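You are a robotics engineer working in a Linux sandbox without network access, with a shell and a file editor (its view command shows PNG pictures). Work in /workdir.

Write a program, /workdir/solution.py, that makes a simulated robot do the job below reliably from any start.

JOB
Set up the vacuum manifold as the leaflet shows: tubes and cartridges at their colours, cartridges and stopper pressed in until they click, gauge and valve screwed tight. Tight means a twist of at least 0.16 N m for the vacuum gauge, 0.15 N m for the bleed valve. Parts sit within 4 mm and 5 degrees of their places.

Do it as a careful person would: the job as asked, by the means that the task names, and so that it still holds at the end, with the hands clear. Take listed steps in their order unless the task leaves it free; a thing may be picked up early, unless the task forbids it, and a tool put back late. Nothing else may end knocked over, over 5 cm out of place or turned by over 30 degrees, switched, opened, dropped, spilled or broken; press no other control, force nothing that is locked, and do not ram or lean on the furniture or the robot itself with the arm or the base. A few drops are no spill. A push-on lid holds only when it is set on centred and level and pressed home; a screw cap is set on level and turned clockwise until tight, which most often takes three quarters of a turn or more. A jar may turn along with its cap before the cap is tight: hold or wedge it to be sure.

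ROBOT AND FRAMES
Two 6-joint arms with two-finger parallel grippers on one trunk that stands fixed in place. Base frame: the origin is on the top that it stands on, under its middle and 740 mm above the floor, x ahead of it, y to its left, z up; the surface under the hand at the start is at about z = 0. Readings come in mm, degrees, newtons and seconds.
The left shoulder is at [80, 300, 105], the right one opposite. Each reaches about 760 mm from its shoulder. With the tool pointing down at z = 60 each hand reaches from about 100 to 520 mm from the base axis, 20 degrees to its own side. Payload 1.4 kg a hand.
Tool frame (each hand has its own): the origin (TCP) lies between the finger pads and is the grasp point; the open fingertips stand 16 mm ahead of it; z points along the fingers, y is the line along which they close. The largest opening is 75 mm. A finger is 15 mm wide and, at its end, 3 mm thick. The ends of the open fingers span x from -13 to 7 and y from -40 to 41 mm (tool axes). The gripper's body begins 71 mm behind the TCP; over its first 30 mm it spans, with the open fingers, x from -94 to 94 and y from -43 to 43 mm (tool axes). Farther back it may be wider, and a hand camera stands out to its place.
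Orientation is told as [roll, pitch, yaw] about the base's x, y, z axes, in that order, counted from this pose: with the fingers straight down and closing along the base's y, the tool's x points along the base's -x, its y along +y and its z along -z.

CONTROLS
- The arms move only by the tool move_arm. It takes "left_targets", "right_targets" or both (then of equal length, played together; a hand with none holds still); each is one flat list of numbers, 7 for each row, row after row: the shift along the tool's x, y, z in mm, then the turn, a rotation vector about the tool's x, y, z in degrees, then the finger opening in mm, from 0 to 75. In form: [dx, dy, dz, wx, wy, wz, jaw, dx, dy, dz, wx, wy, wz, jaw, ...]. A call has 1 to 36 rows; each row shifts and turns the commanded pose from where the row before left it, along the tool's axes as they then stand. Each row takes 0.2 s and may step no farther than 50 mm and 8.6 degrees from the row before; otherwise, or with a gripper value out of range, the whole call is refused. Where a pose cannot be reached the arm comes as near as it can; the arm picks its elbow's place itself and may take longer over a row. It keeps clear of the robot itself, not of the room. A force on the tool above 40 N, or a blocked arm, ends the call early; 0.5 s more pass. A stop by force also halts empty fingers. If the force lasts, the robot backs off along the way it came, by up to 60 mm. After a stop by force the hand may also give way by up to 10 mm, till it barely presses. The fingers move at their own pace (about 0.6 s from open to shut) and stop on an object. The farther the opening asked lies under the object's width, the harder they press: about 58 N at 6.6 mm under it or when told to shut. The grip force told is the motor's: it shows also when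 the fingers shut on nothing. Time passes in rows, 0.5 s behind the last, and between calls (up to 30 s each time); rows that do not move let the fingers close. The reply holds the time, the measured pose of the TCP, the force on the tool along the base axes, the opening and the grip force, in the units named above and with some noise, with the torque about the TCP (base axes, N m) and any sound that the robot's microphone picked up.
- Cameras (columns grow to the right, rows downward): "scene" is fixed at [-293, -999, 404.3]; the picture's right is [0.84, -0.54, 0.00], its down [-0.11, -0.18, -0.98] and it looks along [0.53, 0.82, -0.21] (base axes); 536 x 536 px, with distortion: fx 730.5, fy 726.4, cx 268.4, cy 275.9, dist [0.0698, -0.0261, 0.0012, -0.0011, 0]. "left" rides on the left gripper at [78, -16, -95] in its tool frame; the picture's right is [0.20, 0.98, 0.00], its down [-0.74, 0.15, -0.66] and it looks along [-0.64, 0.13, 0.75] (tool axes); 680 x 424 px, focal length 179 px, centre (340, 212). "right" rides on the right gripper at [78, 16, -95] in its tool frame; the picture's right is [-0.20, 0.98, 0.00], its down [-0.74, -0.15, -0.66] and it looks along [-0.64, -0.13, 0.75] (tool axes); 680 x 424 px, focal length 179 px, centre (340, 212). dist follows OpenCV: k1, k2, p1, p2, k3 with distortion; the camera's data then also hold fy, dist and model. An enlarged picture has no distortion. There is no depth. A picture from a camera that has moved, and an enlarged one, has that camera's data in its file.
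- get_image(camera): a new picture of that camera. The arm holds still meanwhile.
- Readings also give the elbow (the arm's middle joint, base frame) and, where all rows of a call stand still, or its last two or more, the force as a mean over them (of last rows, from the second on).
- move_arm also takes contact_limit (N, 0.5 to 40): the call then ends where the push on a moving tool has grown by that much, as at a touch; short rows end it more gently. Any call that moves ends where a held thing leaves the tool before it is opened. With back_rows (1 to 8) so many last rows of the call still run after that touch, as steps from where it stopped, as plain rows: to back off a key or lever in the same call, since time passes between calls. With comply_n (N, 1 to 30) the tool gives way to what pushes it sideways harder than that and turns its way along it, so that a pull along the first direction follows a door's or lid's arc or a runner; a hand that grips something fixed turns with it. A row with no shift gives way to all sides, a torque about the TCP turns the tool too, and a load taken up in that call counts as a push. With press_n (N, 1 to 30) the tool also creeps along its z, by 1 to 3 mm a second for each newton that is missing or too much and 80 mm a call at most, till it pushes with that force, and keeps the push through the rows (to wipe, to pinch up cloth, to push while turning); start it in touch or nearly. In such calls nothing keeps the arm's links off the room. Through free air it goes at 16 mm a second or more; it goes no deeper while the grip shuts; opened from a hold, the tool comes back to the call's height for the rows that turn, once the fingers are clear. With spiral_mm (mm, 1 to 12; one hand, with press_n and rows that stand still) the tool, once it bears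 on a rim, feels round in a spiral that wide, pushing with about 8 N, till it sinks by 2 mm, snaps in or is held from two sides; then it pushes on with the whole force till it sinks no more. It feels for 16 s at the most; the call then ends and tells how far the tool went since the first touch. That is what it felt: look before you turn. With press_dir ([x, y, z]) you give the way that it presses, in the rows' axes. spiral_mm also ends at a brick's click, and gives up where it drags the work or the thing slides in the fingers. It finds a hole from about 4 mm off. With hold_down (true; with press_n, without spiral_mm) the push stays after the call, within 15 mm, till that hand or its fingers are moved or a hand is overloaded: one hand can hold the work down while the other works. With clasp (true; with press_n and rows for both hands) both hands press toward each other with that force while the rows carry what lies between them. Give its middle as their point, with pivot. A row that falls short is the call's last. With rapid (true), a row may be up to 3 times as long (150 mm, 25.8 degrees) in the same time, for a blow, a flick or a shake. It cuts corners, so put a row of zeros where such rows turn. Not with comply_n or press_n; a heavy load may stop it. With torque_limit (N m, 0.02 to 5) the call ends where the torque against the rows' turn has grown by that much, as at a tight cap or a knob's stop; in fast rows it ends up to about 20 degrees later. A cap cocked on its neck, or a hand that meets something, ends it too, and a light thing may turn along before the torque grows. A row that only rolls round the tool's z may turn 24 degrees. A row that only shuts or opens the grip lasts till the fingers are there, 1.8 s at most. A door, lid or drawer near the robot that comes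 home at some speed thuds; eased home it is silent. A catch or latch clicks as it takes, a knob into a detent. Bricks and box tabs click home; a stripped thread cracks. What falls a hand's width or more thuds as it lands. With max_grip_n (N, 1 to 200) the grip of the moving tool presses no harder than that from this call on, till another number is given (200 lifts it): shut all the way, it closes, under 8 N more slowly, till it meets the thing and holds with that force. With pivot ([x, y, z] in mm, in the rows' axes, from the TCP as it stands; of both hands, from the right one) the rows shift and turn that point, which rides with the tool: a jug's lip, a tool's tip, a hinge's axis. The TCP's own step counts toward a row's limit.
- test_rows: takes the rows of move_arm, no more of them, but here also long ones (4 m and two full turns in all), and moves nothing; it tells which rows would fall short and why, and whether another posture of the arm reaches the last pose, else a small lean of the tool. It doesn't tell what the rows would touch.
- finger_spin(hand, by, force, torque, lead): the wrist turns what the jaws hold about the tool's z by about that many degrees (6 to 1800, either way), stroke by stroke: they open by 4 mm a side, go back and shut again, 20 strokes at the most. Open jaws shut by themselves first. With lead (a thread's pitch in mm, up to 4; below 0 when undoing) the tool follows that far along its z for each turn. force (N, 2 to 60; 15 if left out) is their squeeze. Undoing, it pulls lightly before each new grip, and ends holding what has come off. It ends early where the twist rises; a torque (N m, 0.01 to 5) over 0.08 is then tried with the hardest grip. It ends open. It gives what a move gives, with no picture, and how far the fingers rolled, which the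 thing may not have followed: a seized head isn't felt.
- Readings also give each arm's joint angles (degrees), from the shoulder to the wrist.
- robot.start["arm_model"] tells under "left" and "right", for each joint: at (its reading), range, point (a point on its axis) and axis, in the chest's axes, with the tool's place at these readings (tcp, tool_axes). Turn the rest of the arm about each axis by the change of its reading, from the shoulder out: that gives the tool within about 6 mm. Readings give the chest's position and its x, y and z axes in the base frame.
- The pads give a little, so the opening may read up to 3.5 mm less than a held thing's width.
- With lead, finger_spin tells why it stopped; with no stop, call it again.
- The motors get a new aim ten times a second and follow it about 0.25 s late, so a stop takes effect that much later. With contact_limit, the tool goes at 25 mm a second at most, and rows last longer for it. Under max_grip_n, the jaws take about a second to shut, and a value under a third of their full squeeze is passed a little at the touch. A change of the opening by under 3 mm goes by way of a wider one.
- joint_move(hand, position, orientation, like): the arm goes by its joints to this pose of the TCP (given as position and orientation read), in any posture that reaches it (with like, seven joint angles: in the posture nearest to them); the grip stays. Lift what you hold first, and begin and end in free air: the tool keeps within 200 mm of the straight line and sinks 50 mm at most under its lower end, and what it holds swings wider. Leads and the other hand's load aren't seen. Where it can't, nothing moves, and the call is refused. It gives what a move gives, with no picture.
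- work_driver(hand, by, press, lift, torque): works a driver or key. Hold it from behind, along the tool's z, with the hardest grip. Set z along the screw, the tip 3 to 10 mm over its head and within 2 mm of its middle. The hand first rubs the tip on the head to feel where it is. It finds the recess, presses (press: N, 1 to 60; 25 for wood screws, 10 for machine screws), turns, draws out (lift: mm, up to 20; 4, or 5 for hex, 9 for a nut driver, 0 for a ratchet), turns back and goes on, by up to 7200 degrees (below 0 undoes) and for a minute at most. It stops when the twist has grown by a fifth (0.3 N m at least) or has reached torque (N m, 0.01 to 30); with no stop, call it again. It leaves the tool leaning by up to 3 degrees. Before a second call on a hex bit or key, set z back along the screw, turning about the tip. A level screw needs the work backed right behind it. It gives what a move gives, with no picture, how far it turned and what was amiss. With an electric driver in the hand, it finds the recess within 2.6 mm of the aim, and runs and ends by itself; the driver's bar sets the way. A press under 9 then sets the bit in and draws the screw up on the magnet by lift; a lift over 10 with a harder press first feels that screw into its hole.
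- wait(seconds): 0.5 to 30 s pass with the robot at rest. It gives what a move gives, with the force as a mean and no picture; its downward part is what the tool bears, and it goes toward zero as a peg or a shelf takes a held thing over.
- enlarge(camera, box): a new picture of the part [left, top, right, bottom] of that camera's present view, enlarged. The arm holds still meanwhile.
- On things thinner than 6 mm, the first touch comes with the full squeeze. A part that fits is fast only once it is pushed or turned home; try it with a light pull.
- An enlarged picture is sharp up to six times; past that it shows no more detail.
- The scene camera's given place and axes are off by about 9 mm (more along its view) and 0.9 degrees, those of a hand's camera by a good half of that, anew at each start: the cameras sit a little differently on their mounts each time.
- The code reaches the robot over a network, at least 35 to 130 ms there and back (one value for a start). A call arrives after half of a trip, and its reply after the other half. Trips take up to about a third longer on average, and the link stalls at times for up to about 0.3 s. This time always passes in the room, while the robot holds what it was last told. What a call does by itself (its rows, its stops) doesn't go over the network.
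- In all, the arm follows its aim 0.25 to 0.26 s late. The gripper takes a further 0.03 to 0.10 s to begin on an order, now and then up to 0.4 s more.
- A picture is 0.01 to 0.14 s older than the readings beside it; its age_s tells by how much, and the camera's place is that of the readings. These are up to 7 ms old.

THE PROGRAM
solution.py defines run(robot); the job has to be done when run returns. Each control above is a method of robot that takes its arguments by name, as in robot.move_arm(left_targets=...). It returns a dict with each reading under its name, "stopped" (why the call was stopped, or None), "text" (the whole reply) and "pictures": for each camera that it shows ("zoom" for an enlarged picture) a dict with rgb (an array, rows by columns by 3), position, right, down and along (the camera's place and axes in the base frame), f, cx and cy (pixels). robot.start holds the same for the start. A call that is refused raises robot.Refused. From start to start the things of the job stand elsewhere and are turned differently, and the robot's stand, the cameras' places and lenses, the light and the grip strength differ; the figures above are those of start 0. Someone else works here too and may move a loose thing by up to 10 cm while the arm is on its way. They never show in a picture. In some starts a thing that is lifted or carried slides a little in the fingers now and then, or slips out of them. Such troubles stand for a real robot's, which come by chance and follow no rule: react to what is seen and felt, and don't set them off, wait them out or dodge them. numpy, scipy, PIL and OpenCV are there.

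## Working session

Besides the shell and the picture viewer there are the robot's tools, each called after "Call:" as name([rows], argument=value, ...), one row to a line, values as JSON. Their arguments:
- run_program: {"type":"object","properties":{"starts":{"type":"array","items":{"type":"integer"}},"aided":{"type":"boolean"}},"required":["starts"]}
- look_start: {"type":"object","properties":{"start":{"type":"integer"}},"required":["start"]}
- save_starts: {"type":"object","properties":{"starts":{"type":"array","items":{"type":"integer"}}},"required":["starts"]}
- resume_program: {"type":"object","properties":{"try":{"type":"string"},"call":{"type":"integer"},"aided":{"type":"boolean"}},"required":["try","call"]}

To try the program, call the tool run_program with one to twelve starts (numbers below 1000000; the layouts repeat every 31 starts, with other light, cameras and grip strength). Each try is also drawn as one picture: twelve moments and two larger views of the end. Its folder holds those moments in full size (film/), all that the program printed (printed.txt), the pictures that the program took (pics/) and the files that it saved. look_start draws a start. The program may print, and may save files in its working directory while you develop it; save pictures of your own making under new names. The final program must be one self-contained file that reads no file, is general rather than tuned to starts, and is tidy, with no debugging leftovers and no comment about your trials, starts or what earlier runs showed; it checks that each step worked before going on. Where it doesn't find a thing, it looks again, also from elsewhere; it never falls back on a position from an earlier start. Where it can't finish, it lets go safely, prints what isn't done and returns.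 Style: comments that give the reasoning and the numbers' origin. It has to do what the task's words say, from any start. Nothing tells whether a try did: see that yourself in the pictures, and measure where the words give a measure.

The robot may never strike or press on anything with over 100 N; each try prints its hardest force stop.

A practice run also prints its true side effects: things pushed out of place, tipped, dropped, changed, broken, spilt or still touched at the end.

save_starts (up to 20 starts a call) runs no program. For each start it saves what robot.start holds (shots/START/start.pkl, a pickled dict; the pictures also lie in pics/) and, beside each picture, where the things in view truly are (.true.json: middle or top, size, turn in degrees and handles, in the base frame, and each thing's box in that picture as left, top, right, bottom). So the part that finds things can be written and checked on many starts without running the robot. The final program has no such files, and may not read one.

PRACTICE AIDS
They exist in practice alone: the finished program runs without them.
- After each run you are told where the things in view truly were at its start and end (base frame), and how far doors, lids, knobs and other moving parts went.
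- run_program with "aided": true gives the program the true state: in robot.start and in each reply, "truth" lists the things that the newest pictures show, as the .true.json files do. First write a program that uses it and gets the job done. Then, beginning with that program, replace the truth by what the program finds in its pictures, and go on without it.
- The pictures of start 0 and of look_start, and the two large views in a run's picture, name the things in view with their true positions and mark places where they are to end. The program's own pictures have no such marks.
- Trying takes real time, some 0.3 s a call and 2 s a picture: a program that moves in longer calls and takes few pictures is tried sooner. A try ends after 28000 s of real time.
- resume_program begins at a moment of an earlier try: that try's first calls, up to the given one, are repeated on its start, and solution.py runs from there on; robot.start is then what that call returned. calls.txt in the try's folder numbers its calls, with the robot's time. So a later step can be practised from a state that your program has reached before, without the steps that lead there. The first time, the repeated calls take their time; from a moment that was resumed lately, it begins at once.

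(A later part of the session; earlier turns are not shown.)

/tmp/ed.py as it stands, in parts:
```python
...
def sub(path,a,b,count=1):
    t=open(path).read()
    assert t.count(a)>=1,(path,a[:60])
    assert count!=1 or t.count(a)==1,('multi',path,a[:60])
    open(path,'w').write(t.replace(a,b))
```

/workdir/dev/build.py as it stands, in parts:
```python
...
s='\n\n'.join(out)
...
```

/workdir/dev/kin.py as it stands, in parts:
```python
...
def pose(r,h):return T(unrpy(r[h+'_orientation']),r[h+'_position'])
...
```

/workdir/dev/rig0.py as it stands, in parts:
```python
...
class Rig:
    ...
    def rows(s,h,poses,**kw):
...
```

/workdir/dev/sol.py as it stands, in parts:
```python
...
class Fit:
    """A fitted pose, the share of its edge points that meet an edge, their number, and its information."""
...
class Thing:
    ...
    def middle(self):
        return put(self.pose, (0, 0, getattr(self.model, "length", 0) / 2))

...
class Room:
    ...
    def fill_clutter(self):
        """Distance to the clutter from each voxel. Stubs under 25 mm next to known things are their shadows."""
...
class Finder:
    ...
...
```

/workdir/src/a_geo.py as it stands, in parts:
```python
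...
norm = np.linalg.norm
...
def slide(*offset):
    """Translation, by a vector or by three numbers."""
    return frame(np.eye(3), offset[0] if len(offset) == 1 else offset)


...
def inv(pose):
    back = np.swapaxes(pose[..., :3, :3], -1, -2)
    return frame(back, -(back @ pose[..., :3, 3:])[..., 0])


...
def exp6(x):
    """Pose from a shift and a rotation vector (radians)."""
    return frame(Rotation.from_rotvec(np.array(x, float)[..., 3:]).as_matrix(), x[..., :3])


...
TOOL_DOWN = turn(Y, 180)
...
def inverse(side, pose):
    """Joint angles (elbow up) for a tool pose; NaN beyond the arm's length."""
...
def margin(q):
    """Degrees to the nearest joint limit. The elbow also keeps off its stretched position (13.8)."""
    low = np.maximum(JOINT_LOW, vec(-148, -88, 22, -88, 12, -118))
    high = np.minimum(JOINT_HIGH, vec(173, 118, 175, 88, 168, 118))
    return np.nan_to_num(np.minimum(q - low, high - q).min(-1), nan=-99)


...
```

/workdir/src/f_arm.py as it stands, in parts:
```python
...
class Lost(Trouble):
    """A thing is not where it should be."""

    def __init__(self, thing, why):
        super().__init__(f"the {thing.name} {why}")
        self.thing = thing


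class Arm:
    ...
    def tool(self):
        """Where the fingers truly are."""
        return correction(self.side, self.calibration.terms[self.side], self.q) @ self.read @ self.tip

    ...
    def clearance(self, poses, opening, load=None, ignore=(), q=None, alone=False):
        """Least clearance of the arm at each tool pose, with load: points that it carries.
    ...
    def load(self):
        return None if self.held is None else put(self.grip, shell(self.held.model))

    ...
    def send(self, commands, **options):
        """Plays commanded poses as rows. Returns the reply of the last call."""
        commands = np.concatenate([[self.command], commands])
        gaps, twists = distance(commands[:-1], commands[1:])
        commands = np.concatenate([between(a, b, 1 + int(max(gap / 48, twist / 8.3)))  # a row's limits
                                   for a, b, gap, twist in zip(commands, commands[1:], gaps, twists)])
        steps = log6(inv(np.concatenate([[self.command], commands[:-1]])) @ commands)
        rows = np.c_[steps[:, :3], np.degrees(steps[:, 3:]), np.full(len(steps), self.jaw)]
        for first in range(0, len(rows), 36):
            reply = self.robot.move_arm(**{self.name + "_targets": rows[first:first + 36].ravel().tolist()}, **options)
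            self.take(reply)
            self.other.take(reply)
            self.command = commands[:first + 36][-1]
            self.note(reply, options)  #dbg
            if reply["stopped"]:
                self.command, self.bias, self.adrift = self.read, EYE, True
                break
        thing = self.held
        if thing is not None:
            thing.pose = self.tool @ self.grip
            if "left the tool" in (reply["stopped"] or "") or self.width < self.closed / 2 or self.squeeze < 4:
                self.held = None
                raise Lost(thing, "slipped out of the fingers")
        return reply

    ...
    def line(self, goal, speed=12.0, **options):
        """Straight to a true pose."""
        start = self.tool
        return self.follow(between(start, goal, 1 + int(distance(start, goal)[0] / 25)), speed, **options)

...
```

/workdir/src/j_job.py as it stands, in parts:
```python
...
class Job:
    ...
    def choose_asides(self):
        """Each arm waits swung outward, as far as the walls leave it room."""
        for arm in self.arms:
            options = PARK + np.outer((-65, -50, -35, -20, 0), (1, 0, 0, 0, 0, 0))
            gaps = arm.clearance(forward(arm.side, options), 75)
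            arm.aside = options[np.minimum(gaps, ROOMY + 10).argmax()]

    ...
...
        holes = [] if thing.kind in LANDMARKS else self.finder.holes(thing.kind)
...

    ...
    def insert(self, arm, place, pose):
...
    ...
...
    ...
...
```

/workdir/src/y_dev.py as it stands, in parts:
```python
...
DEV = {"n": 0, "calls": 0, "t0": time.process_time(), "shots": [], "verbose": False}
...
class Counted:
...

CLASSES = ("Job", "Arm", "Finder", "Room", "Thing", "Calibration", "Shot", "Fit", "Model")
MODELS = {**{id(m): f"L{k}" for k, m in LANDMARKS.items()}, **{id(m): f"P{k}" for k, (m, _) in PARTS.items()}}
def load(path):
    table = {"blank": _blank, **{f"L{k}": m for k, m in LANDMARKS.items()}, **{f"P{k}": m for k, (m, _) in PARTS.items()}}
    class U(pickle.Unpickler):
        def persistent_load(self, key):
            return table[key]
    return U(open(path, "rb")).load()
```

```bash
        arm, before = self.nearest_arm(place), []
        points = place + corners((-spread, -spread, 0), (spread, spread, 15))
        for _ in range(views):
            if not set(keys) & set(self.missing()):
                return
            # The bands of standing parts show from the front, not from above.
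            ray, along = place - (arm.tool @ arm.eye)[:3, 3], -Z if lying else unit(X - Z)
            if before or self.in_view(arm, points) < 1 or norm(ray) > 340 or angle_between(ray, along) > 30:
                try:
                    self.look_at(arm, points, 220, before, along)
                except Trouble:
                    return
            shot = self.screen(arm.zoom(points, 5))
            before.append(shot.cam[:3, 3])
            for key in keys:
                thing = self.identify(shot, key, place if lying else None) if key in self.missing() else None
                if thing is not None:
                    self.room.things.append(thing)
                    if lying:
                        return

    def follow_seeds(self, shots, views):
        """Looks closely at each patch that could be a missing part."""
        for paint, place, count in self.seeds(shots):
            keys = [key for key in self.missing() if PARTS[key][0].patch[0] == paint]
            taken = bulk_distance(place[None], np.zeros(1), [b for t in self.room.things if t.kind not in LANDMARKS
                                                             for b in t.bulk()])[0] < 4
            if keys and not taken and min(norm(place - arm_base(a.side)) for a in self.arms) < 740:
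                say("seed", paint, place.round(), count)  #dbg
                self.inspect(place, keys[::-1], 60, True, views)

'''+t[b:]
a=t.index("        for paint, place, count in self.seeds(shots):",t.index('def find_parts')); b=t.index('    def find_all')
t=t[:a]+"        self.follow_seeds(shots, views)\n\n"+t[b:]
open(f,'w').write(t)
sub(f,'''        for kinds, height in ((("tube",), 80), (("cartridge",), 55), (("gauge", "valve"), 30)):
            holes = [pose[:3, 3] + height * Z for _, pose, _ in self.holes(kinds[0])]''','''        for kinds, height in ((("tube",), 80), (("cartridge",), 55), (("gauge", "valve"), 30)):
            holes = [pose[:3, 3] + height * Z for kind in kinds for _, pose, _ in self.holes(kind)]''')
sub(f,'''TILES = [''','''TOPS = {"block": BLOCK_TOP, "stand": STAND_TOP, "lid": LID_TOP, "rack": RACK_TOP}
TILES = [''')
sub(f,'''            if views == 1 and DEV.get("once"): return  #dbg
''','''
    # Things that have been moved or dropped

    def look_again(self, thing):
        """Looks at a thing's place from up to two other sides. Returns whether it is there."""
        arm = self.nearest_arm(thing.middle)
        before, large = [(arm.tool @ arm.eye)[:3, 3]], thing.kind in LANDMARKS
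        points = put(thing.pose, np.vstack(thing.model.pieces)[::3])
        for _ in range(2):
            try:
                self.look_at(arm, points, 260 if large else 190, before, -Z if thing.seat is None else unit(X - 1.5 * Z))
            except Trouble:
                break
            before.append((arm.tool @ arm.eye)[:3, 3])
            if self.check(arm, thing, 12):
                thing.fresh = True
                return True
        return False

    def look_around(self, place, before):
        """A picture of all within 140 mm of a place, from a new side."""
        arm, points = self.nearest_arm(place), place + corners((-140, -140, 0), (140, 140, 1))
        self.look_at(arm, place + (points - place) * 0.7, 300, before)
        shot = arm.zoom(points, 0)
        shot.robot = arm.robot_mask(shot)
        before.append(shot.cam[:3, 3])
        return arm, shot

    def search_large(self, thing):
        """Finds a large thing again by its marks."""
        before, tank = [], self.room.one("tank")
        for _ in range(3):
            arm, shot = self.look_around(thing.middle * (1, 1, 0), before)
            for seat, z in ((None, 0.0), (tank, TANK_FLOOR if thing.kind == "rack" else TANK_TOP - LID_LIP)):
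                for guess in poses_from_marks(thing.model, shot, z):
                    fit = fit_landmark(thing.model, shot, guess, 10)
                    if fit.good > 0.6 and (seat is None or norm(fit.pose[:2, 3] - tank.pose[:2, 3]) < 40):
                        self.relocate(thing, levelled(fit.pose, z))
                        thing.landmark, thing.seat, thing.depth = None, seat, seat and TANK_TOP - z or 0.0
                        if self.check_large(arm, thing) or self.look_again(thing):
                            return

    def refind(self, thing, dropped):
        """Finds a thing again: at its place, around it, then anywhere."""
        seat = thing.seat
        if seat is not None and seat.kind != "tank" and not self.look_again(seat):
            self.search_large(seat)
        if not dropped and self.look_again(thing):
            return
        thing.done = False
        if thing.kind in LANDMARKS:
            return self.search_large(thing)
        self.room.things.remove(thing)
        place, key, before = thing.middle * (1, 1, 0), (thing.kind, thing.colour), []
        place[2] = self.support(place) + 10
        for views in (1, 2):
            if key in self.missing():
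                self.follow_seeds([self.look_around(place, before)[1]], views)
            self.inspect(place, [key], 60, True, views)
        if key in self.missing():
            self.find_all()
''')
sub(f,'''    def sight(self, arm, thing, slack):
        """Fits a large thing in a new picture. Returns the picture and the fit, or None."""''','''    def sight(self, arm, thing, slack):
        """Fits a large thing in a new picture. Returns the picture and the fit, or None."""''')
sub(f,'''        """Measures a large thing anew from where the hand is. Returns whether it shows there."""''','''        """Measures a large thing anew from where the hand is. Returns its fit, or None if it does not show there."""''')
sub(f,'''            self.recalibrate()
        return bool(seen)
''','''            self.recalibrate()
        return seen and fit
''')
sub(f,'''            return self.check_large(arm, thing, slack)
        seated = thing.seat is not None and self.check_large(arm, thing.seat, slack)
''','''            return bool(self.check_large(arm, thing, slack))
        seated = thing.seat is not None and bool(self.check_large(arm, thing.seat, slack))
''')
sub(f,'''        fit = fit_part(thing.model, shot, guesses, slack, 2.0, seated)
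        self.show(thing.name, thing.model, shot, fit)  #dbg
''','''        elif thing.kind == "stopcock":
            guesses += [thing.pose @ turn(Z, a) for a in (-9, 9)]
        fit = fit_part(thing.model, shot, guesses, slack, 2.0, seated)
        if thing.kind == "stopcock":
            poses = fit.pose @ turn(Z, vec(0, 180))
            evidence = [lever_evidence(thing.model, shot, pose) for pose in poses]
            say("   lever", np.round(evidence, 1), "yaw", round(heading(fit.pose[:3, 0]), 1))  #dbg
            fit.pose = poses[int(evidence[1] > evidence[0] + 1)]
            fit.paint = max(fit.paint, float(paint_score(thing.model, shot, fit.pose)))
        self.show(thing.name, thing.model, shot, fit)  #dbg
''')
sub(f,"thing, tool, point = arm.held, arm.tool, arm.point","thing, tool, point = arm.held, arm.tool, arm.choice.point")
t=open(f).read()
a=t.index('    def take_aim(')
t=t[:a]+'''    def take_aim(self, arm, seat, pose):
        """Measures the held part and its hole in one close picture. Returns the pose as it shows there."""
        thing = arm.held
        under = [t for t in self.room.of_kind("stopcock")
                 if thing.kind == "cartridge" and t.seat is seat and norm(t.pose[:2, 3] - pose[:2, 3]) < 6]
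        points = np.vstack([bounds(thing.model, thing.pose), put(pose, corners((-25, -25, -25 * len(under)), (25, 25, 0)))])
        shot = self.screen(arm.zoom(points, 6), thing, seat, *under)
        self.check_grip(arm, shot)
        shot.screens += [hull(put(inv(shot.cam) @ thing.pose, piece)) for piece in thing.model.pieces]
        fit = refine(seat.model, [shot], seat.pose, seat.pose, sigmas(0.8, 0.8, 0.6, 0.2, 0.2, 0.3),
                     reaches=(6, 4, 3, 2, 2))
        self.show("aim " + seat.name, seat.model, shot, fit)  #dbg
        seen = fit.pose @ inv(seat.pose) @ pose if fit.good > 0.6 else pose
        say("   aim changed", seen[:3, 3] - pose[:3, 3])  #dbg
        for stopcock in under:  # it stands a little loosely in its port
            guess = frame(stopcock.pose[:3, :3], seen[:3, 3] - SOCKET * Z)
            fit = refine(stopcock.model, [shot], guess, guess, sigmas(0.6, 0.6, 0.4, 0.4, 0.4, 3), reaches=(6, 4, 3, 2, 2))
            self.show("aim stopcock", stopcock.model, shot, fit)  #dbg
            say("   socket changed", put(fit.pose, SOCKET * Z) - seen[:3, 3])  #dbg
            if fit.count > 20 and fit.good > 0.6:
                seen = frame(seen[:3, :3], put(fit.pose, SOCKET * Z))
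        return seen
'''
open(f,'w').write(t)
sub('src/c_parts.py','''THREADS = {''','''SOCKET = 41.0  # how far a cartridge's tip is above that of the stopcock in which it sits
THREADS = {''')

f='src/h_plan.py'
sub(f,'''        self.width, self.opening, self.slant, self.cost = width, min(75.0, width + 2 * gap), slant, cost
''','''        self.width, self.opening, self.slant, self.cost = width, min(75.0, width + 2 * gap), slant, cost

    def at(self, pose):
        """The same grip with the thing at a measured pose."""
        grip = copy.copy(self)
        grip.pose = pose
        return grip
''')
sub('src/a_geo.py','import heapq\n','import collections\nimport copy\nimport heapq\n')
sub(f,'''SQUEEZE = {"tube": 20, "cartridge": 30}  # N; all else takes the full squeeze
''','''# To turn a standing stopcock: by the ends of its cross barrel, or across its body.
TWIST_GRIPS = [Grip((0, 0, z), width, a, abs(a) / 40, spin + half, ahead=8) for z, width, spin in ((33, 22, 0), (38, 13, 90))
               for half in (0, 180) for a in (-15, 0, 10, 20, 30, 40, 50)]
''')
sub(f,'''    def __init__(self, pose, seat=None, depth=0.0, spins=(0,), cost=0.0, steepest=999):
        self.pose, self.seat, self.depth, self.cost, self.steepest = pose, seat, depth, cost, steepest
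        self.final = False
        self.spins = np.array(spins)
''','''    def __init__(self, pose, seat=None, depth=0.0, spins=(0,), cost=0.0, final=False):
        self.pose, self.seat, self.depth, self.spins = pose, seat, depth, np.array(spins)
        self.cost, self.final = cost, final
''')
sub(f,'''    allowed = vec(*[abs(g.slant) <= place.steepest for g in grips])[:, None] * (tools[..., 2, 2] < 0.1) > 0
''','''    allowed = tools[..., 2, 2] < 0.1
''')
sub(f,'''    flat = [max(min(abs(g.slant), 95) - 62, 0) ** 2 / 80 * (place.seat is not None) for g in grips]
    return costs + place.cost + (vec(*[g.cost / 2 for g in grips]) + flat)[:, None]
''','''    slants = abs(vec(*[g.slant for g in grips]))
    extra = vec(*[g.cost / 2 for g in grips]) + np.clip(slants - 62, 0, 33) ** 2 / 80 * (place.seat is not None)
    if place.final and thing.kind in ("cartridge", "gauge", "valve"):  # the wrist gives way to a push from the side
        extra += np.clip(slants - 38, 0, 30) / 4 + 5 * (vec(*[g.lying for g in grips]) > 0)
    if place.final and thing.kind in THREADS:  # long strokes save time
        extra += 24 / np.maximum(np.isfinite(costs).sum(1), 1) - 2
    return costs + place.cost + extra[:, None]


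def arcs(arm, thing, pose, grips):
    """For each grip on a standing thing: its cost, and the least and the greatest angle to which it can turn it."""
    costs = rate(arm, thing, Place(pose, thing.seat, -LIFT, np.arange(-180, 181, 5)), grips)
    back, forth = (5 * np.cumprod(np.isfinite(half), 1).sum(1) - 5 for half in (costs[:, 36::-1], costs[:, 36:]))
    return list(zip(costs[:, 36], -back, forth))
''')
sub(f,'''        self.point = vec(1, 0, ahead)
''','''        self.point, self.lying = vec(1, 0, ahead), bite is not None
''')
sub(f,'''    tables = [rated(place, True) for place in places]
''','''    tables = [rated(place, True) for place in places]
    for side, tried in thing.tried:  # what went wrong is better not done the same way again
        tables[0] += vec(*[2.5 * (arm.side == side and g.width == tried.width and abs(g.slant - tried.slant) < 12)
                           for arm in arms for g in grips])[:, None]
''')
sub(f,'''Returns (cost, arm, grip, tool pose, next place)."""''','''Returns (arm, grip, tool pose, next place)."""''')
sub(f,'''    return (total[0], arms[first // len(grips)], grip,''','''    DEV["cost"] = total[0]  #dbg
    return (arms[first // len(grips)], grip,''')
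E
cat > src/j_job.py <<'E'
# ---------------------------------------------------------------------------------------------
# The job

STEPS = (("rack",), ("tube",), ("lid",), ("gauge", "valve"), ("stopcock", "stopper"), ("cartridge",))
PATIENCE = 14  # how often one thing may be taken up
# Squeeze (N) for the thin-walled parts; all else takes the full one.
SQUEEZE = {"tube": 20, "cartridge": 30}
# The pads slip at a twist of about squeeze times radius: with these, at 0.45 N m, so no thread is overloaded.
SCREW_SQUEEZE = {"valve": 37, "gauge": 24}
TIGHT = 0.27  # N m: the 0.16 that the job asks for, and 0.11 for the joints' friction in the reading
# Where a tip is tried, in mm from where its hole shows: there twice, then around it.
AIMS = [(0, 0), (0, 0), (1.4, 0), (-1.4, 0), (0, 1.4), (0, -1.4)]


class Job:
    def __init__(self, robot):
        self.room, self.calibration = Room(), Calibration()
        self.arms = [Arm(robot, name, self.room, self.calibration) for name in ("left", "right")]
        self.arms[0].other, self.arms[1].other = self.arms[1], self.arms[0]
        self.finder = Finder(self.arms, self.room, self.calibration)
        self.goes = collections.Counter()

    def prepare(self):
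        """Draws the arms in, measures the cameras on their mounts and finds everything."""
        for arm in self.arms:
            arm.jaw = 75.0
            arm.travel(PARK)
            for change in (0, 25, -25):
                if change:
                    arm.travel(PARK + (0, 0, 0, -12, change, change))
                if arm.find_fingers():
                    break
        self.finder.find_all()
        self.choose_asides()

    def choose_asides(self):
        """Each arm waits swung outward, as far as the walls leave it room."""
        for arm in self.arms:
            options = PARK + np.outer((-65, -50, -35, -20, 0), (1, 0, 0, 0, 0, 0))
            gaps = arm.clearance(forward(arm.side, options), 75)
            arm.aside = options[np.minimum(gaps, ROOMY + 10).argmax()]

    # Where things belong

    def goals(self, thing):
        tank, rack, lid = map(self.room.one, ("tank", "rack", "lid"))
        x = PORTS[COLOURS.index(thing.colour)] if thing.colour else None
        if thing.kind in ("rack", "lid"):  # the tank stands across the robot's view, its -y to the front
            z = TANK_FLOOR if thing.kind == "rack" else TANK_TOP - LID_LIP
            return [Place(tank.pose @ slide(0, 0, z), tank, TANK_TOP - z, final=True)]
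        if thing.kind == "tube":
            # Where the fingers cannot go down into the tank, the tube slides the last bit through the rack.
            return [Place(rack.pose @ slide(x, PORT_Y, RACK_FLOOR + up), rack, TANK_TOP - TANK_FLOOR - RACK_FLOOR - 8 - up,
                          ANY_SPIN, up / 6, True) for up in (1.5, 8, 16, 26)]
        if thing.kind in THREADS:
            holes = [((*THREADS[thing.kind], LID_TOP - 10), 10.0)]
        elif thing.kind == "cartridge":
            holes = [((x, PORT_Y, LID_TOP - 19 + SOCKET), 8.0)]
        else:
            holes = [((x, PORT_Y, LID_TOP - 19), 19.0) for x in (PORTS[5:] if thing.kind == "stopper" else PORTS[:5])]
        return [Place(lid.pose @ slide(*tip), lid, depth, ANY_SPIN, final=True) for tip, depth in holes
                if all(t is thing or norm(t.pose[:3, 3] - put(lid.pose, tip)) > 10 for t in self.room.of_kind(thing.kind))]

    def socket(self, thing):
        """The goal on the lid in which a part already stands, if any."""
        if thing.seat is not None and thing.seat.kind == "lid":
            return next((p for p in self.goals(thing) if norm(thing.pose[:3, 3] - p.pose[:3, 3]) < 8), None)
        return None

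    def stopovers(self, thing):
        holes = [] if thing.kind in LANDMARKS else self.finder.holes(thing.kind)
        return stopovers(thing, self.room, holes, self.arms[0].random)

    def plan(self, thing):
        socket = self.socket(thing)
        return plan(self.arms, thing, [socket] if socket else self.goals(thing), lambda: self.stopovers(thing))

    def askew(self, stopcock):
        """By how much a standing stopcock has to be turned for its lever to face the labels."""
        return wrap(heading(stopcock.seat.pose[:3, 0]) - heading(stopcock.pose[:3, 0]))

    # Taking and leaving

    def pick(self, arm, thing, grip, tool):
        """Takes hold of a thing."""
        if abs(arm.other.posture - arm.other.aside).max() > 5:
            arm.other.travel(arm.other.aside)
        thing.tried.append((arm.side, grip))
        arm.jaw = grip.opening
        arm.travel(tool @ slide(0, 0, -STANDOFF))
        before, fresh, thing.fresh = thing.middle, thing.fresh, False
        if not self.finder.check(arm, thing) and not fresh:
            raise Lost(thing, "does not show at its place")
        if norm(thing.middle - before) > 9:
            raise Trouble(f"the {thing.name} has moved")
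        tools = resting(thing, thing.pose).poses() @ inv(grip.pose)
        tool = tools[distance(tools, tool)[1].argmin()]
        flipped = thing.kind == "stopcock" and (tool @ grip.pose)[:3, 1] @ thing.pose[:3, 1] < 0
        pose = tool @ grip.pose @ turn(Z, 180 * flipped)
        tool = slide(0, 0, max(0, 1.0 - arm.lowest(tool, grip.opening))) @ tool
        arm.creep([tool @ slide(0, 0, -back) for back in (30, 20, 12, 6)])
        miss = arm.step(tool)
        if miss[2] > 2 and arm.lowest(tool, grip.opening) < 6:  # the table is a little higher than it seemed
            tool, pose = slide(0, 0, miss[2] + 0.5) @ np.array([tool, pose])
            miss = arm.step(tool)
        if norm(miss) > 3.5:
            raise Trouble(f"something holds the {arm.name} hand back")
        arm.jaws(0, max_grip_n=SQUEEZE.get(thing.kind, 200))
        say("   closed", arm.width, "of", grip.width, "grip", arm.squeeze)  #dbg
        if not grip.width - 4.5 < arm.width < grip.width + 2:
            arm.jaws(grip.opening)
            raise Lost(thing, "was missed by the fingers")
        arm.held, arm.choice, arm.closed = thing, grip, arm.width
        arm.grip = inv(tool) @ pose
        arm.grips = [arm.grip]

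    def lift(self, arm):
        thing = arm.held
        depth, thing.seat, thing.depth, thing.landmark = thing.depth, None, 0.0, None
        arm.line(slide(0, 0, depth + LIFT) @ arm.tool, 10.0)
        self.finder.check_grip(arm)

    def bring(self, arm, place):
        """Takes the held thing to above a place. Returns the pose that it is to have there."""
        thing = arm.held
        costs = rate(arm, thing, place, [arm.choice.at(arm.grip)])[0]
        if not np.isfinite(costs.min()):
            costs = rate(arm, thing, place, [arm.choice])[0]
        if thing.kind == "stopcock" and place.final:  # spares some turning afterwards
            costs += 1.5 * (place.spins != 0) + abs(wrap(place.spins)) / 60
        pose, seat = place.poses()[costs.argmin()], place.seat
        arm.travel(slide(0, 0, place.depth + LIFT) @ pose @ inv(arm.grip))
        self.finder.check_grip(arm)
        if seat is not None and seat.kind != "tank":
            relative = inv(seat.pose) @ pose
            if not self.finder.check_large(arm, seat, 4):
                say("   seat unseen")  #dbg
            pose = seat.pose @ relative
        return pose

    def leave(self, arm, thing, place, pose):
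        """Lets go, draws the fingers back and makes sure that the thing stands or lies as it should."""
        arm.held = None
        arm.jaws(arm.choice.opening)
        arm.line(arm.tool @ slide(0, 0, -STANDOFF))
        thing.seat, thing.depth, thing.tried = place.seat, place.depth, []
        if thing.kind in LANDMARKS:
            thing.pose = levelled(thing.pose, pose[2, 3])
        elif thing.kind == "tube" and place.final:
            thing.pose = self.goals(thing)[0].pose @ slide(0, 0, -1.5)
        elif place.seat is not None:
            thing.pose = pose
        thing.done = place.final and thing.kind != "stopcock"
        if place.seat is not None and place.seat.kind == "tank":
            return self.check_seating(arm, thing, pose)
        if not self.finder.check(arm, thing):
            raise Lost(thing, "does not show where it was left")
        say("   left", thing.name, thing.pose[:3, 3] - pose[:3, 3])  #dbg

    def check_seating(self, arm, thing, pose):
        """The rack or the lid is in if no corner is more than 3.5 mm too high: on the rim it would be 6 or more."""
        fit = self.finder.check_large(arm, thing)
        if not fit:
            raise Lost(thing, "does not show where it was left")
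        offsets = put(inv(pose) @ fit.pose, corners((-100, -45, 0), (100, 45, 0)))
        say("   seating", offsets.mean(0), offsets[::2, 2])  #dbg
        thing.done = offsets[:, 2].max() < 3.5 and norm(offsets.mean(0)[:2]) < 5

    # Putting in

    def lay(self, arm, pose):
        """Sets the held thing down on the table."""
        arm.creep([slide(0, 0, height) @ pose @ inv(arm.grip) for height in (10, 6)])
        for height in (3, 0.3):
            if arm.step(slide(0, 0, height) @ pose @ inv(arm.grip))[2] > 2:
                break

    def sink(self, arm, pose, top, bottom):
        """Lowers the held thing from one height above its pose to another. Returns whether nothing stopped it."""
        heights = [top - 4, top - 9] + list(np.arange(top - 16, bottom, -16))
        for height in [h for h in heights if h > bottom + 1] + [bottom]:
            lag = arm.step(slide(0, 0, height) @ pose @ inv(arm.grip))[2]
            if lag > 4.5 and not self.wiggle(arm, pose, height + lag - 4.5):
                return False
        return True

    def wiggle(self, arm, pose, height):
        """Circles and twists a thing that has caught on a rim, bearing lightly on it. Returns whether it went in."""
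        phase = np.linspace(0, 4 * np.pi, 21)
        radius = 2.5 * np.sin(phase / 4)
        twist = np.sin(1.5 * phase) * (1 if arm.held.kind in LANDMARKS else 7)
        poses = slide(np.c_[radius * np.cos(phase), radius * np.sin(phase), 0 * phase + height]) @ pose @ turn(Z, twist)
        arm.send(arm.as_read(poses @ inv(arm.grip)) @ arm.bias)
        say("   wiggled", arm.held.pose[:3, 3] - pose[:3, 3] - height * Z)  #dbg
        return arm.held.pose[2, 3] - pose[2, 3] - height < 2.2

    def press_home(self, arm, pose):
        """Pushes ever harder, and no further than to the click. Returns whether it clicked."""
        for height, force in ((3, 0), (0, 0), (-1, 2.5), (-1, 5), (-1, 7.5), (-1, 10)):
            if arm.clicked or norm(arm.push(slide(0, 0, height) @ pose @ inv(arm.grip), force)[:2]) > 4.5:
                break
        if arm.clicked:
            arm.step(pose @ inv(arm.grip))
        return arm.clicked

    def insert(self, arm, place, pose):
        """Puts the held part into a hole. Returns its pose there.

        A picture tells well where the tip is across the sight line, and poorly where along it. So the tip
        comes down along that line: then it meets the hole whatever its distance from the camera.
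        """
        thing, kind = arm.held, arm.held.kind
        mouth = place.seat.pose[2, 3] + RACK_TOP - pose[2, 3] if place.seat.kind == "rack" else place.depth
        sight = (arm.tool @ arm.eye)[:3, 3] - thing.pose[:3, 3]
        slope = unit(sight * (1, 1, 0)) * min(norm(sight[:2]) / max(sight[2], 1), 0.6) * (kind != "tube") + Z
        clicks = place.final and kind in ("stopper", "cartridge")
        bottom = 3 if clicks else 1.5 if place.final and kind in THREADS else 0  # a thread begins 3 mm up
        arm.clicked = False

        def tool_at(height, aim):
            return slide(mouth * Z + height * slope) @ aim @ inv(arm.grip)

        for k, offset in enumerate(AIMS):
            if k or mouth < place.depth:
                arm.line(slide(0, 0, mouth + 17) @ pose @ inv(arm.grip), 10.0)
            arm.creep([tool_at(height, pose) for height in (12, 7.5)])
            seen = self.finder.take_aim(arm, place.seat, pose)
            aim = slide(*offset, 0) @ seen
            arm.creep([tool_at(height, aim) for height in (4.5, 2)])
            arm.step(tool_at(-1, aim))
            if (kind == "cartridge" and clicks or self.sink(arm, aim, mouth, bottom)) and (
                    not clicks or self.press_home(arm, aim)):
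                return seen
            say("   BLOCKED")  #dbg
        arm.line(slide(0, 0, place.depth + LIFT) @ pose @ inv(arm.grip), 10.0)
        raise Trouble(f"the {thing.name} does not go into its hole")

    def ease_in(self, arm, place, pose):
        """Brings the rack or the lid into the tank's mouth, which leaves it only a millimetre or two.

        Its near corner dips in first, well inside; then it is drawn against both walls and levelled.
        """
        signs = np.sign(put(inv(pose), arm_base(arm.side))[:2])
        corner = np.r_[signs * (100, 41), 0]

        def tool_at(inward, depth, lean):
            tilt = turn(X, -signs[1] * 5 * lean, corner) @ turn(Y, signs[0] * 2 * lean, corner)
            return pose @ slide(*(-signs * inward), place.depth - depth) @ tilt @ inv(arm.grip)

        for inward in (5, 8, 3):
            arm.creep([tool_at(inward, depth, 1) for depth in (-10, -6, -2)])
            for args in ((inward, 3.5, 1), (-5, 3.5, 1), (-5, 4, 0.5), (-4, 4.5, 0)):
                arm.step(tool_at(*args))
            if arm.held.kind == "lid":
                if arm.step(tool_at(0, place.depth + 2, 0))[2] < 4:
                    return
            elif arm.step(tool_at(-2, 11, 0))[2] < 4.5 and self.sink(arm, pose, place.depth - 11, 0):
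                return
            say("   BLOCKED")  #dbg
            arm.line(tool_at(0, -LIFT, 0), 10.0)
            self.finder.check_grip(arm)
        raise Trouble(f"the {arm.held.name} does not go into the tank")

    # Turning

    def screw(self, arm, pose):
        """Turns the held gauge or valve clockwise, stroke by stroke, until it is tight.

        Within the arms' reach the fingers can hardly ever point straight down at the lid, so the wrist's
        own roll is of no use: the whole hand swings round the thread.
        """
        thing, bias = arm.held, arm.bias
        _, last, first = arcs(arm, thing, pose, [arm.choice.at(arm.grip)])[0]
        first, last, turned = max(first, 0), min(last, 0), 0
        say("   arc", first, last)  #dbg
        if first - last < 25:
            raise Trouble(f"there is no room to turn the {thing.name}")
        arm.swing(pose, first, 1.5)
        while turned < 2200:  # twice the thread's three turns
            arm.held, arm.jaw, arm.bias = thing, 0.0, bias
            # The fingers take hold 2 mm up, and so bear on the thread with some 3 N; more if it does not take.
            height = 0 if turned < 1300 else -3
            stopped = arm.swing(pose, last, height, torque_limit=0.24, max_grip_n=SCREW_SQUEEZE[thing.kind])["stopped"]
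            turned += max(first - arm.spin(pose), 30)
            say("   stroke", round(turned), "Tz", arm.torque[2], "F", arm.force, thing.pose[:3, 3] - pose[:3, 3], arm.width, arm.squeeze)  #dbg
            tight = False
            if stopped and arm.spin(pose) > last + 8:  # a stop takes the load off: the twist is built up again
                arm.swing(pose, max(last, arm.spin(pose) - 15), height, still=3)
                tight = arm.torque[2] > TIGHT
                say("   confirm Tz", arm.torque[2])  #dbg
            arm.held, arm.jaw = None, min(75.0, arm.choice.opening + 5)
            arm.swing(pose, 0 if tight else first, 2)
            if tight:
                return
            if turned < 250:  # not yet held by its thread, it must not be pushed askew
                arm.creep([slide(0, 0, 2) @ pose @ turn(Z, first) @ inv(arm.grip)] * 2)
        thing.pose, thing.seat, thing.depth = pose, self.room.one("lid"), 10.0
        raise Lost(thing, "does not get tight")

    def face_front(self, thing, place):
        """Turns a stopcock in its port, as far toward the front as one stroke goes."""
        wanted = self.askew(thing)
        options = [(cost + abs(wanted - np.clip(wanted, least, most)) / 12 + 2 * ((arm.side, grip) in thing.tried),
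                    arm, grip, least, most) for arm in self.arms
                   for grip, (cost, least, most) in zip(TWIST_GRIPS, arcs(arm, thing, thing.pose, TWIST_GRIPS))]
        cost, arm, grip, least, most = min(options, key=lambda option: option[0])
        say("twist", round(wanted), arm.name, grip.slant, grip.width, least, most, round(cost, 1))  #dbg
        if not np.isfinite(cost):
            raise Trouble("no grip turns the stopcock")
        self.pick(arm, thing, grip, thing.pose @ inv(grip.pose))
        pose = levelled(thing.pose, thing.pose[2, 3])
        angle = np.clip(self.askew(thing), least - 3, most + 3)
        arm.swing(pose, angle, 0)
        if abs(angle - arm.spin(pose)) > 0.8:
            arm.swing(pose, 2 * angle - arm.spin(pose), 0)
        self.leave(arm, thing, place, pose @ turn(Z, arm.spin(pose)))

    # The whole

    def deliver(self, arm, place):
        """Takes the held thing to a place and leaves it there."""
        thing, pose = arm.held, self.bring(arm, place)
        if place.seat is None:
            self.lay(arm, pose)
        elif place.seat.kind == "tank":
            self.ease_in(arm, place, pose)
        else:
            pose = self.insert(arm, place, pose)
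        if place.final and thing.kind in THREADS:
            self.screw(arm, pose)
        self.leave(arm, thing, place, pose)

    def advance(self, thing):
        """Takes a thing one step nearer to being done."""
        socket = self.socket(thing)
        if socket and thing.kind == "stopcock":
            thing.done = abs(self.askew(thing)) < 2.5
            say("   askew", round(self.askew(thing), 1))  #dbg
            return thing.done or self.face_front(thing, socket)
        arm, grip, tool, place = self.plan(thing)
        self.pick(arm, thing, grip, tool)
        if socket and place.final:  # it only has to be made fast
            pose = frame(thing.pose[:3, :3], socket.pose[:3, 3])
            if thing.kind in THREADS:
                self.screw(arm, pose)
            else:
                arm.clicked = False
                if not self.press_home(arm, pose):
                    arm.step(pose @ inv(arm.grip))
            return self.leave(arm, thing, place, pose)
        self.lift(arm)
        self.deliver(arm, place)

    def put_down(self, arm):
        """Leaves the held thing at the handiest free place."""
        thing, grip = arm.held, arm.choice.at(arm.grip)
        if thing.seat is not None:  # it has not been lifted
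            return self.leave(arm, thing, Place(thing.pose, thing.seat, thing.depth), thing.pose)
        places = sorted(self.stopovers(thing), key=lambda place: rate(arm, thing, place, [grip], False).min())
        for place in places[:40]:
            if np.isfinite(rate(arm, thing, place, [grip]).min()):
                tried = thing.tried
                self.deliver(arm, place)
                thing.tried = tried
                return
        raise Trouble(f"there is no place to put the {thing.name} down")

    def recover(self, trouble):
        """Frees the hands and finds again what was lost."""
        for _ in range(4):
            say("TROUBLE", trouble)  #dbg
            print(DEV["calls"], trouble)  #dbg
            try:
                for arm in self.arms:
                    if arm.held is not None:
                        self.put_down(arm)
                    else:
                        arm.retreat()
                if isinstance(trouble, Lost):
                    self.finder.refind(trouble.thing, "slipped" in str(trouble))
                return
            except Trouble as further:
                trouble = further if isinstance(further, Lost) or not isinstance(trouble, Lost) else trouble
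        raise trouble

    def complete(self, kinds):
        """Does one step of the leaflet: first what is begun, then what stands upright, last what gave trouble."""
        while True:
            things = [t for t in self.room.things if t.kind in kinds and not t.done]
            if not things:
                break
            thing = min(things, key=lambda t: (not self.socket(t), len(t.tried), t.seat is None))
            self.goes[thing.name] += 1 / (5 if thing.kind == "stopcock" else 1)
            if self.goes[thing.name] > PATIENCE:
                raise Trouble(f"the {thing.name} does not get into its place")
            try:
                self.advance(thing)
            except Trouble as trouble:
                if DEV["skip"](self, thing, trouble): continue  #dbg
                self.recover(trouble)
            DEV["mark"](self, thing)  #dbg
        if any(kind in kinds for kind, _ in self.finder.missing()):
            raise Trouble("a part was not found")

    def review(self):
        """Looks at each part on the lid once more. What is not as it should be counts as not done."""
        lid = self.room.one("lid")
        arm = self.finder.nearest_arm(lid.middle)
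        self.finder.look_at(arm, put(lid.pose, corners((-100, -30, LID_TOP), (100, 30, 110))), 260, along=unit(X - Z))
        for thing in [t for t in self.room.things if t.seat is lid]:
            if not self.finder.check(arm, thing):
                self.recover(Lost(thing, "does not show at its place"))
            say("REVIEW", thing.name, put(inv(lid.pose), thing.pose[:3, 3]), angle_between(thing.pose[:3, 2], Z).round(1), round(self.askew(thing), 1) if thing.kind == "stopcock" and thing.seat else "")  #dbg

    def undone(self):
        """Names of all that is not done."""
        return ([t.name for t in self.room.things if not t.done and any(t.kind in kinds for kinds in STEPS)]
                + [" ".join(filter(None, key[::-1])) + " (not found)" for key in self.finder.missing()]
                + [kind + " (not found)" for kind in LANDMARKS if self.room.one(kind) is None])

    def assemble(self):
        if not all(map(self.room.one, ("tank", "rack", "lid"))):
            raise Trouble("the manifold was not found")
        for _ in range(3):
            for kinds in STEPS:
                self.complete(kinds)
            self.review()
            if all(t.done for kinds in STEPS for t in self.room.things if t.kind in kinds):
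                return

    def withdraw(self):
        """Leaves both hands empty and away from the work."""
        for arm in self.arms:
            try:
                if arm.held is not None:
                    self.put_down(arm)
                arm.retreat()
                arm.travel(arm.aside)
            except Trouble as trouble:
                print("while withdrawing:", trouble)


def run(robot):
    job = Job(robot)
    try:
        job.prepare()
        job.assemble()
    except (Trouble, robot.Refused) as trouble:
        print("stopped:", trouble)
    job.withdraw()
    print("not done: " + ", ".join(job.undone()) if job.undone() else "the manifold is set up")
E
cat > src/z_dev.py <<'E'
import resource, traceback


def resume(robot, path):
    job, DEV["calls"], DEV["n"] = load(path)
    for a in job.arms:
        a.robot = robot
    return job


def _skip(job, thing, trouble):
    if "no grip takes" in str(trouble):
        print(DEV["calls"], "SKIP", trouble, thing.middle.round())
        dump(job, f"skip{DEV['calls']}", False)
        if thing.kind in ("rack", "lid"):
            raise Trouble("skip")
        thing.done = True
        return True


def _mark(job, thing):
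    if thing.done and not any(not t.done for k in STEPS if thing.kind in k for t in job.room.things if t.kind in k):
        dump(job, thing.kind if thing.kind in ("rack", "tube", "lid", "cartridge") else "screws" if thing.kind in THREADS else "cocks", False)
    elif not any(a.held for a in job.arms):
        dump(job, f"c{DEV['calls']}", False, light=True)


DEV.update(skip=_skip, mark=_mark)
exec(open("/workdir/dev/conf.py").read())


def run(robot):
    robot = Counted(robot)
    job = None
    try:
        if RESUME:
            job = resume(robot, RESUME)
        else:
            job = Job(robot)
            job.prepare()
            dump(job, "found")
        if not SURVEY:
            job.assemble()
    except (Trouble, robot.Refused) as trouble:
        print("stopped:", trouble)
    except Exception:
        traceback.print_exc(file=sys.stdout)
    dump(job, "end")
    if not SURVEY:
        job.withdraw()
        print("not done:", job.undone(), "rss", resource.getrusage(0).ru_maxrss // 1000)
E
echo 'RESUME, SURVEY = None, False' > dev/conf.py
python3 - <<'E'
import sys; sys.path.insert(0,'/workdir/dev')
from ed import sub
f='/workdir/src/y_dev.py'
sub(f,'def dump(job, name):','def dump(job, name, loud=True, light=False):')
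sub(f,"    job.robot = None\n","    keep = job.finder.overview\n    if light: job.finder.overview = []\n")
sub(f,"        a.robot = job.robot = r\n    print(","        a.robot = r\n    job.finder.overview = keep\n    say('CHECKPOINT', name)\n    if loud: print(")
sub(f,'''    if reply["stopped"] or DEV["verbose"] or "reach" in reply["text"]:''','''    if reply["stopped"] or DEV["verbose"] or "reach" in reply["text"] or "heard" in reply["text"]:''')
E
python3 dev/build.py run && python3 -m pyflakes dev/sol.py 2>/dev/null | head; python3 -c "
import sys; sys.path.insert(0,'dev'); import sol"; ls -la runs/018_start9/*.pkl; df -h /workdir | tail -1; du -sh runs
```

```text
-rw-r--r-- 1 agent agent 28857849 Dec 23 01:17 runs/018_start9/end.pkl
-rw-r--r-- 1 agent agent 28856551 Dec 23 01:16 runs/018_start9/lid.pkl
-rw-r--r-- 1 agent agent    39078 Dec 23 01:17 runs/018_start9/moves.pkl
-rw-r--r-- 1 agent agent 28857857 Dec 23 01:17 runs/018_start9/stopcock.pkl
/dev/vda        252G  3.9G   78G   5% /
2.4G	runs
```

```bash
cd /workdir && python3 - <<'E'
import sys; sys.path.insert(0,'/workdir/dev')
from ed import sub
f='src/f_arm.py'
sub(f,'''    def __init__(self, thing, why):
        super().__init__(f"the {thing.name} {why}")
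        self.thing = thing
''','''    def __init__(self, thing, why, dropped=False):
        super().__init__(f"the {thing.name} {why}")
        self.thing, self.dropped = thing, dropped
''')
sub(f,'raise Lost(thing, "slipped out of the fingers")','raise Lost(thing, "slipped out of the fingers", dropped=True)')
f='src/j_job.py'
sub(f,'self.finder.refind(trouble.thing, "slipped" in str(trouble))','self.finder.refind(trouble.thing, trouble.dropped)')
sub(f,'''        places = sorted(self.stopovers(thing), key''','''        if arm.clearance(arm.tool[None], arm.width, arm.load)[0] < 8:
            arm.line(slide(0, 0, 25) @ arm.tool, 10.0)
        places = sorted(self.stopovers(thing), key''')
f='src/y_dev.py'
sub(f,'"Fit", "Model")','"Fit", "Model", "Grip", "Place")')
sub(f,"    if light: job.finder.overview = []\n","    clutter = job.room.clutter\n    if light: job.finder.overview, job.room.clutter = [], None\n")
sub(f,"    job.finder.overview = keep\n","    job.finder.overview, job.room.clutter = keep, clutter\n")
sub(f,'''    return U(open(path, "rb")).load()''','''    out = U(open(path, "rb")).load()
    job = out[0]
    if job.room.clutter is None: job.room.fill_clutter()
    job.__dict__.setdefault("goes", collections.Counter())
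    for a in job.arms:
        for k, v in dict(adrift=True, clicked=False, choice=None, closed=0, squeeze=0, grips=[]).items(): a.__dict__.setdefault(k, v)
    for t in job.room.things:
        t.__dict__.setdefault("fresh", False); t.__dict__.setdefault("tried", [])
    return out''')
E
cat > dev/fake.py <<'E'
"""Kinematic dry run of the job on a found.pkl: vision stubbed."""
import sys; sys.path.insert(0,'/workdir/dev')
from off import *
import os,time,traceback
os.makedirs('/tmp/w/fake',exist_ok=True); os.chdir('/tmp/w/fake')
class Refused(Exception): pass
class Fake:
    Refused=Refused; start={}
    def __init__(s,job):
        s.job=job; s.pose={a.name:a.command for a in job.arms}; s.w={a.name:a.width for a in job.arms}; s.strokes=0; s.rows=0
    def move_arm(s,**kw):
        name='left' if 'left_targets' in kw else 'right'; rows=np.reshape(kw[name+'_targets'],(-1,7)); stopped=None
        arm=[a for a in s.job.arms if a.name==name][0]
        assert len(rows)<=36
        if 'torque_limit' in kw:
            s.strokes+=1
            if s.strokes%11==0: rows=rows[:3]; stopped='torque'
        for r in rows:
            assert norm(r[:3])<=50 and norm(r[3:6])<=8.6,r
            s.pose[name]=s.pose[name]@exp6(np.r_[r[:3],np.radians(r[3:6])]); s.rows+=1
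            if margin(inverse(arm.side,s.pose[name]))<-10: print('   UNREACHABLE',DEV['calls'],inverse(arm.side,s.pose[name])); break
        s.w[name]=rows[-1,6] if rows[-1,6]>0 else getattr(s,'width',0)
        out=dict(stopped=stopped,text='heard: snap' if arm.held is not None and arm.held.kind in('stopper','cartridge') and s.snap else '',time=0)
        for a in s.job.arms:
            p=s.pose[a.name]; q=np.nan_to_num(inverse(a.side,p))
            out.update({a.name+'_position':p[:3,3],a.name+'_orientation':Rotation.from_matrix((p@inv(TOOL_DOWN))[:3,:3]).as_euler('xyz',degrees=True),
              a.name+'_joint angles':np.insert(q,2,0),a.name+'_width':s.w[a.name],a.name+'_grasp_force':50,a.name+'_contact_force':[0,0,0],a.name+'_ft_torque':[0,0,.4]})
        return out
    snap=True
def fake(path,quiet=False):
    job=load(path)[0]; DEV['calls']=0
    if os.path.exists('say.txt'): os.remove('say.txt')
    f=Fake(job); r=Counted(f)
    for a in job.arms: a.robot=r; a.note=lambda *a: None
    F=job.finder
    F.check=lambda *a,**k: True; F.check_grip=lambda *a,**k: True; F.check_large=lambda arm,t,*a: Fit(t.pose); F.take_aim=lambda arm,seat,pose: pose
    F.refind=lambda *a: None; F.missing=lambda: []
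    pick=job.pick
    def p(arm,thing,grip,tool):
        f.width=grip.width-1
        if not quiet or DEV.get('cost',0)>7: print(f"  {DEV['calls']} {thing.name} cost {DEV.get('cost',0):.1f} {arm.name} slant {grip.slant:.0f} w {grip.width:.0f} at",thing.middle.round())
        DEV['cost']=0
        return pick(arm,thing,grip,tool)
    job.pick=p
    DEV['mark']=lambda *a: None; sol.dump=lambda *a,**k: None
    t=time.time()
    try:
        job.choose_asides(); job.assemble(); job.withdraw()
    except Trouble as e: print('STOP',e)
    print(path.split('/')[-2],'calls',DEV['calls'],'rows',f.rows,'cpu',round(time.time()-t))
    return job
if __name__=='__main__':
    for r in sys.argv[1:]:
        if r!='-q': fake('/workdir/runs/'+r+('' if r.endswith('pkl') else '/found.pkl'),'-q' in sys.argv)
E
python3 dev/build.py run && python3 dev/fake.py 017_start9
```

```text
  0 rack cost 0.8 left slant 30 w 17 at [222. 519.  -0.]
  29 red tube cost 6.0 left slant 45 w 16 at [505. -71.  56.]
  52 yellow tube cost 4.6 left slant 52 w 16 at [ 498. -159.   56.]
  74 green tube cost 4.3 left slant 52 w 16 at [512.  16.  56.]
  96 blue tube cost 1.3 right slant 62 w 16 at [ 502. -115.   56.]
  120 purple tube cost 2.4 left slant 38 w 16 at [509. -26.  55.]
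  144 lid cost 7.9 left slant 15 w 13 at [489. 545.  -0.]
  159 lid cost 1.6 left slant 22 w 51 at [460. 550.   0.]
  178 valve cost 0.6 left slant 22 w 26 at [ 313. -117.   45.]
224 SKIP no grip takes the gauge to its place [152. -24.  25.]
224 SKIP no grip takes the stopcock to its place [457. 123.   7.]
224 SKIP no grip takes the stopcock to its place [471. 177.   5.]
  224 stopcock cost 2.1 left slant -50 w 22 at [186.  24.   6.]
  244 stopcock cost 0.0 left slant 50 w 22 at [318. 158. 137.]
  254 stopper cost 1.7 left slant -42 w 15 at [  89. -115.    8.]
274 SKIP no grip takes the stopcock to its place [219. 344.   7.]
  274 stopcock cost 7.5 right slant 83 w 22 at [ 121. -189.    6.]
  296 stopcock cost 0.0 left slant 30 w 22 at [319. 294. 137.]
  307 stopcock cost 0.0 left slant 30 w 13 at [319. 294. 137.]
  317 red cartridge cost 1.0 left slant 38 w 21 at [ 454. -111.   44.]
  334 blue cartridge cost 0.9 left slant 38 w 21 at [461. -24.  44.]
  351 green cartridge cost 20.1 left slant 127 w 16 at [ 379. -240.    8.]
  367 green cartridge cost 12.2 left slant 62 w 16 at [152. 558.   9.]
384 SKIP no grip takes the yellow cartridge to its place [430.  25.   8.]
384 SKIP no grip takes the purple cartridge to its place [347. -39.   8.]
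017_start9 calls 387 rows 1894 cpu 30
```

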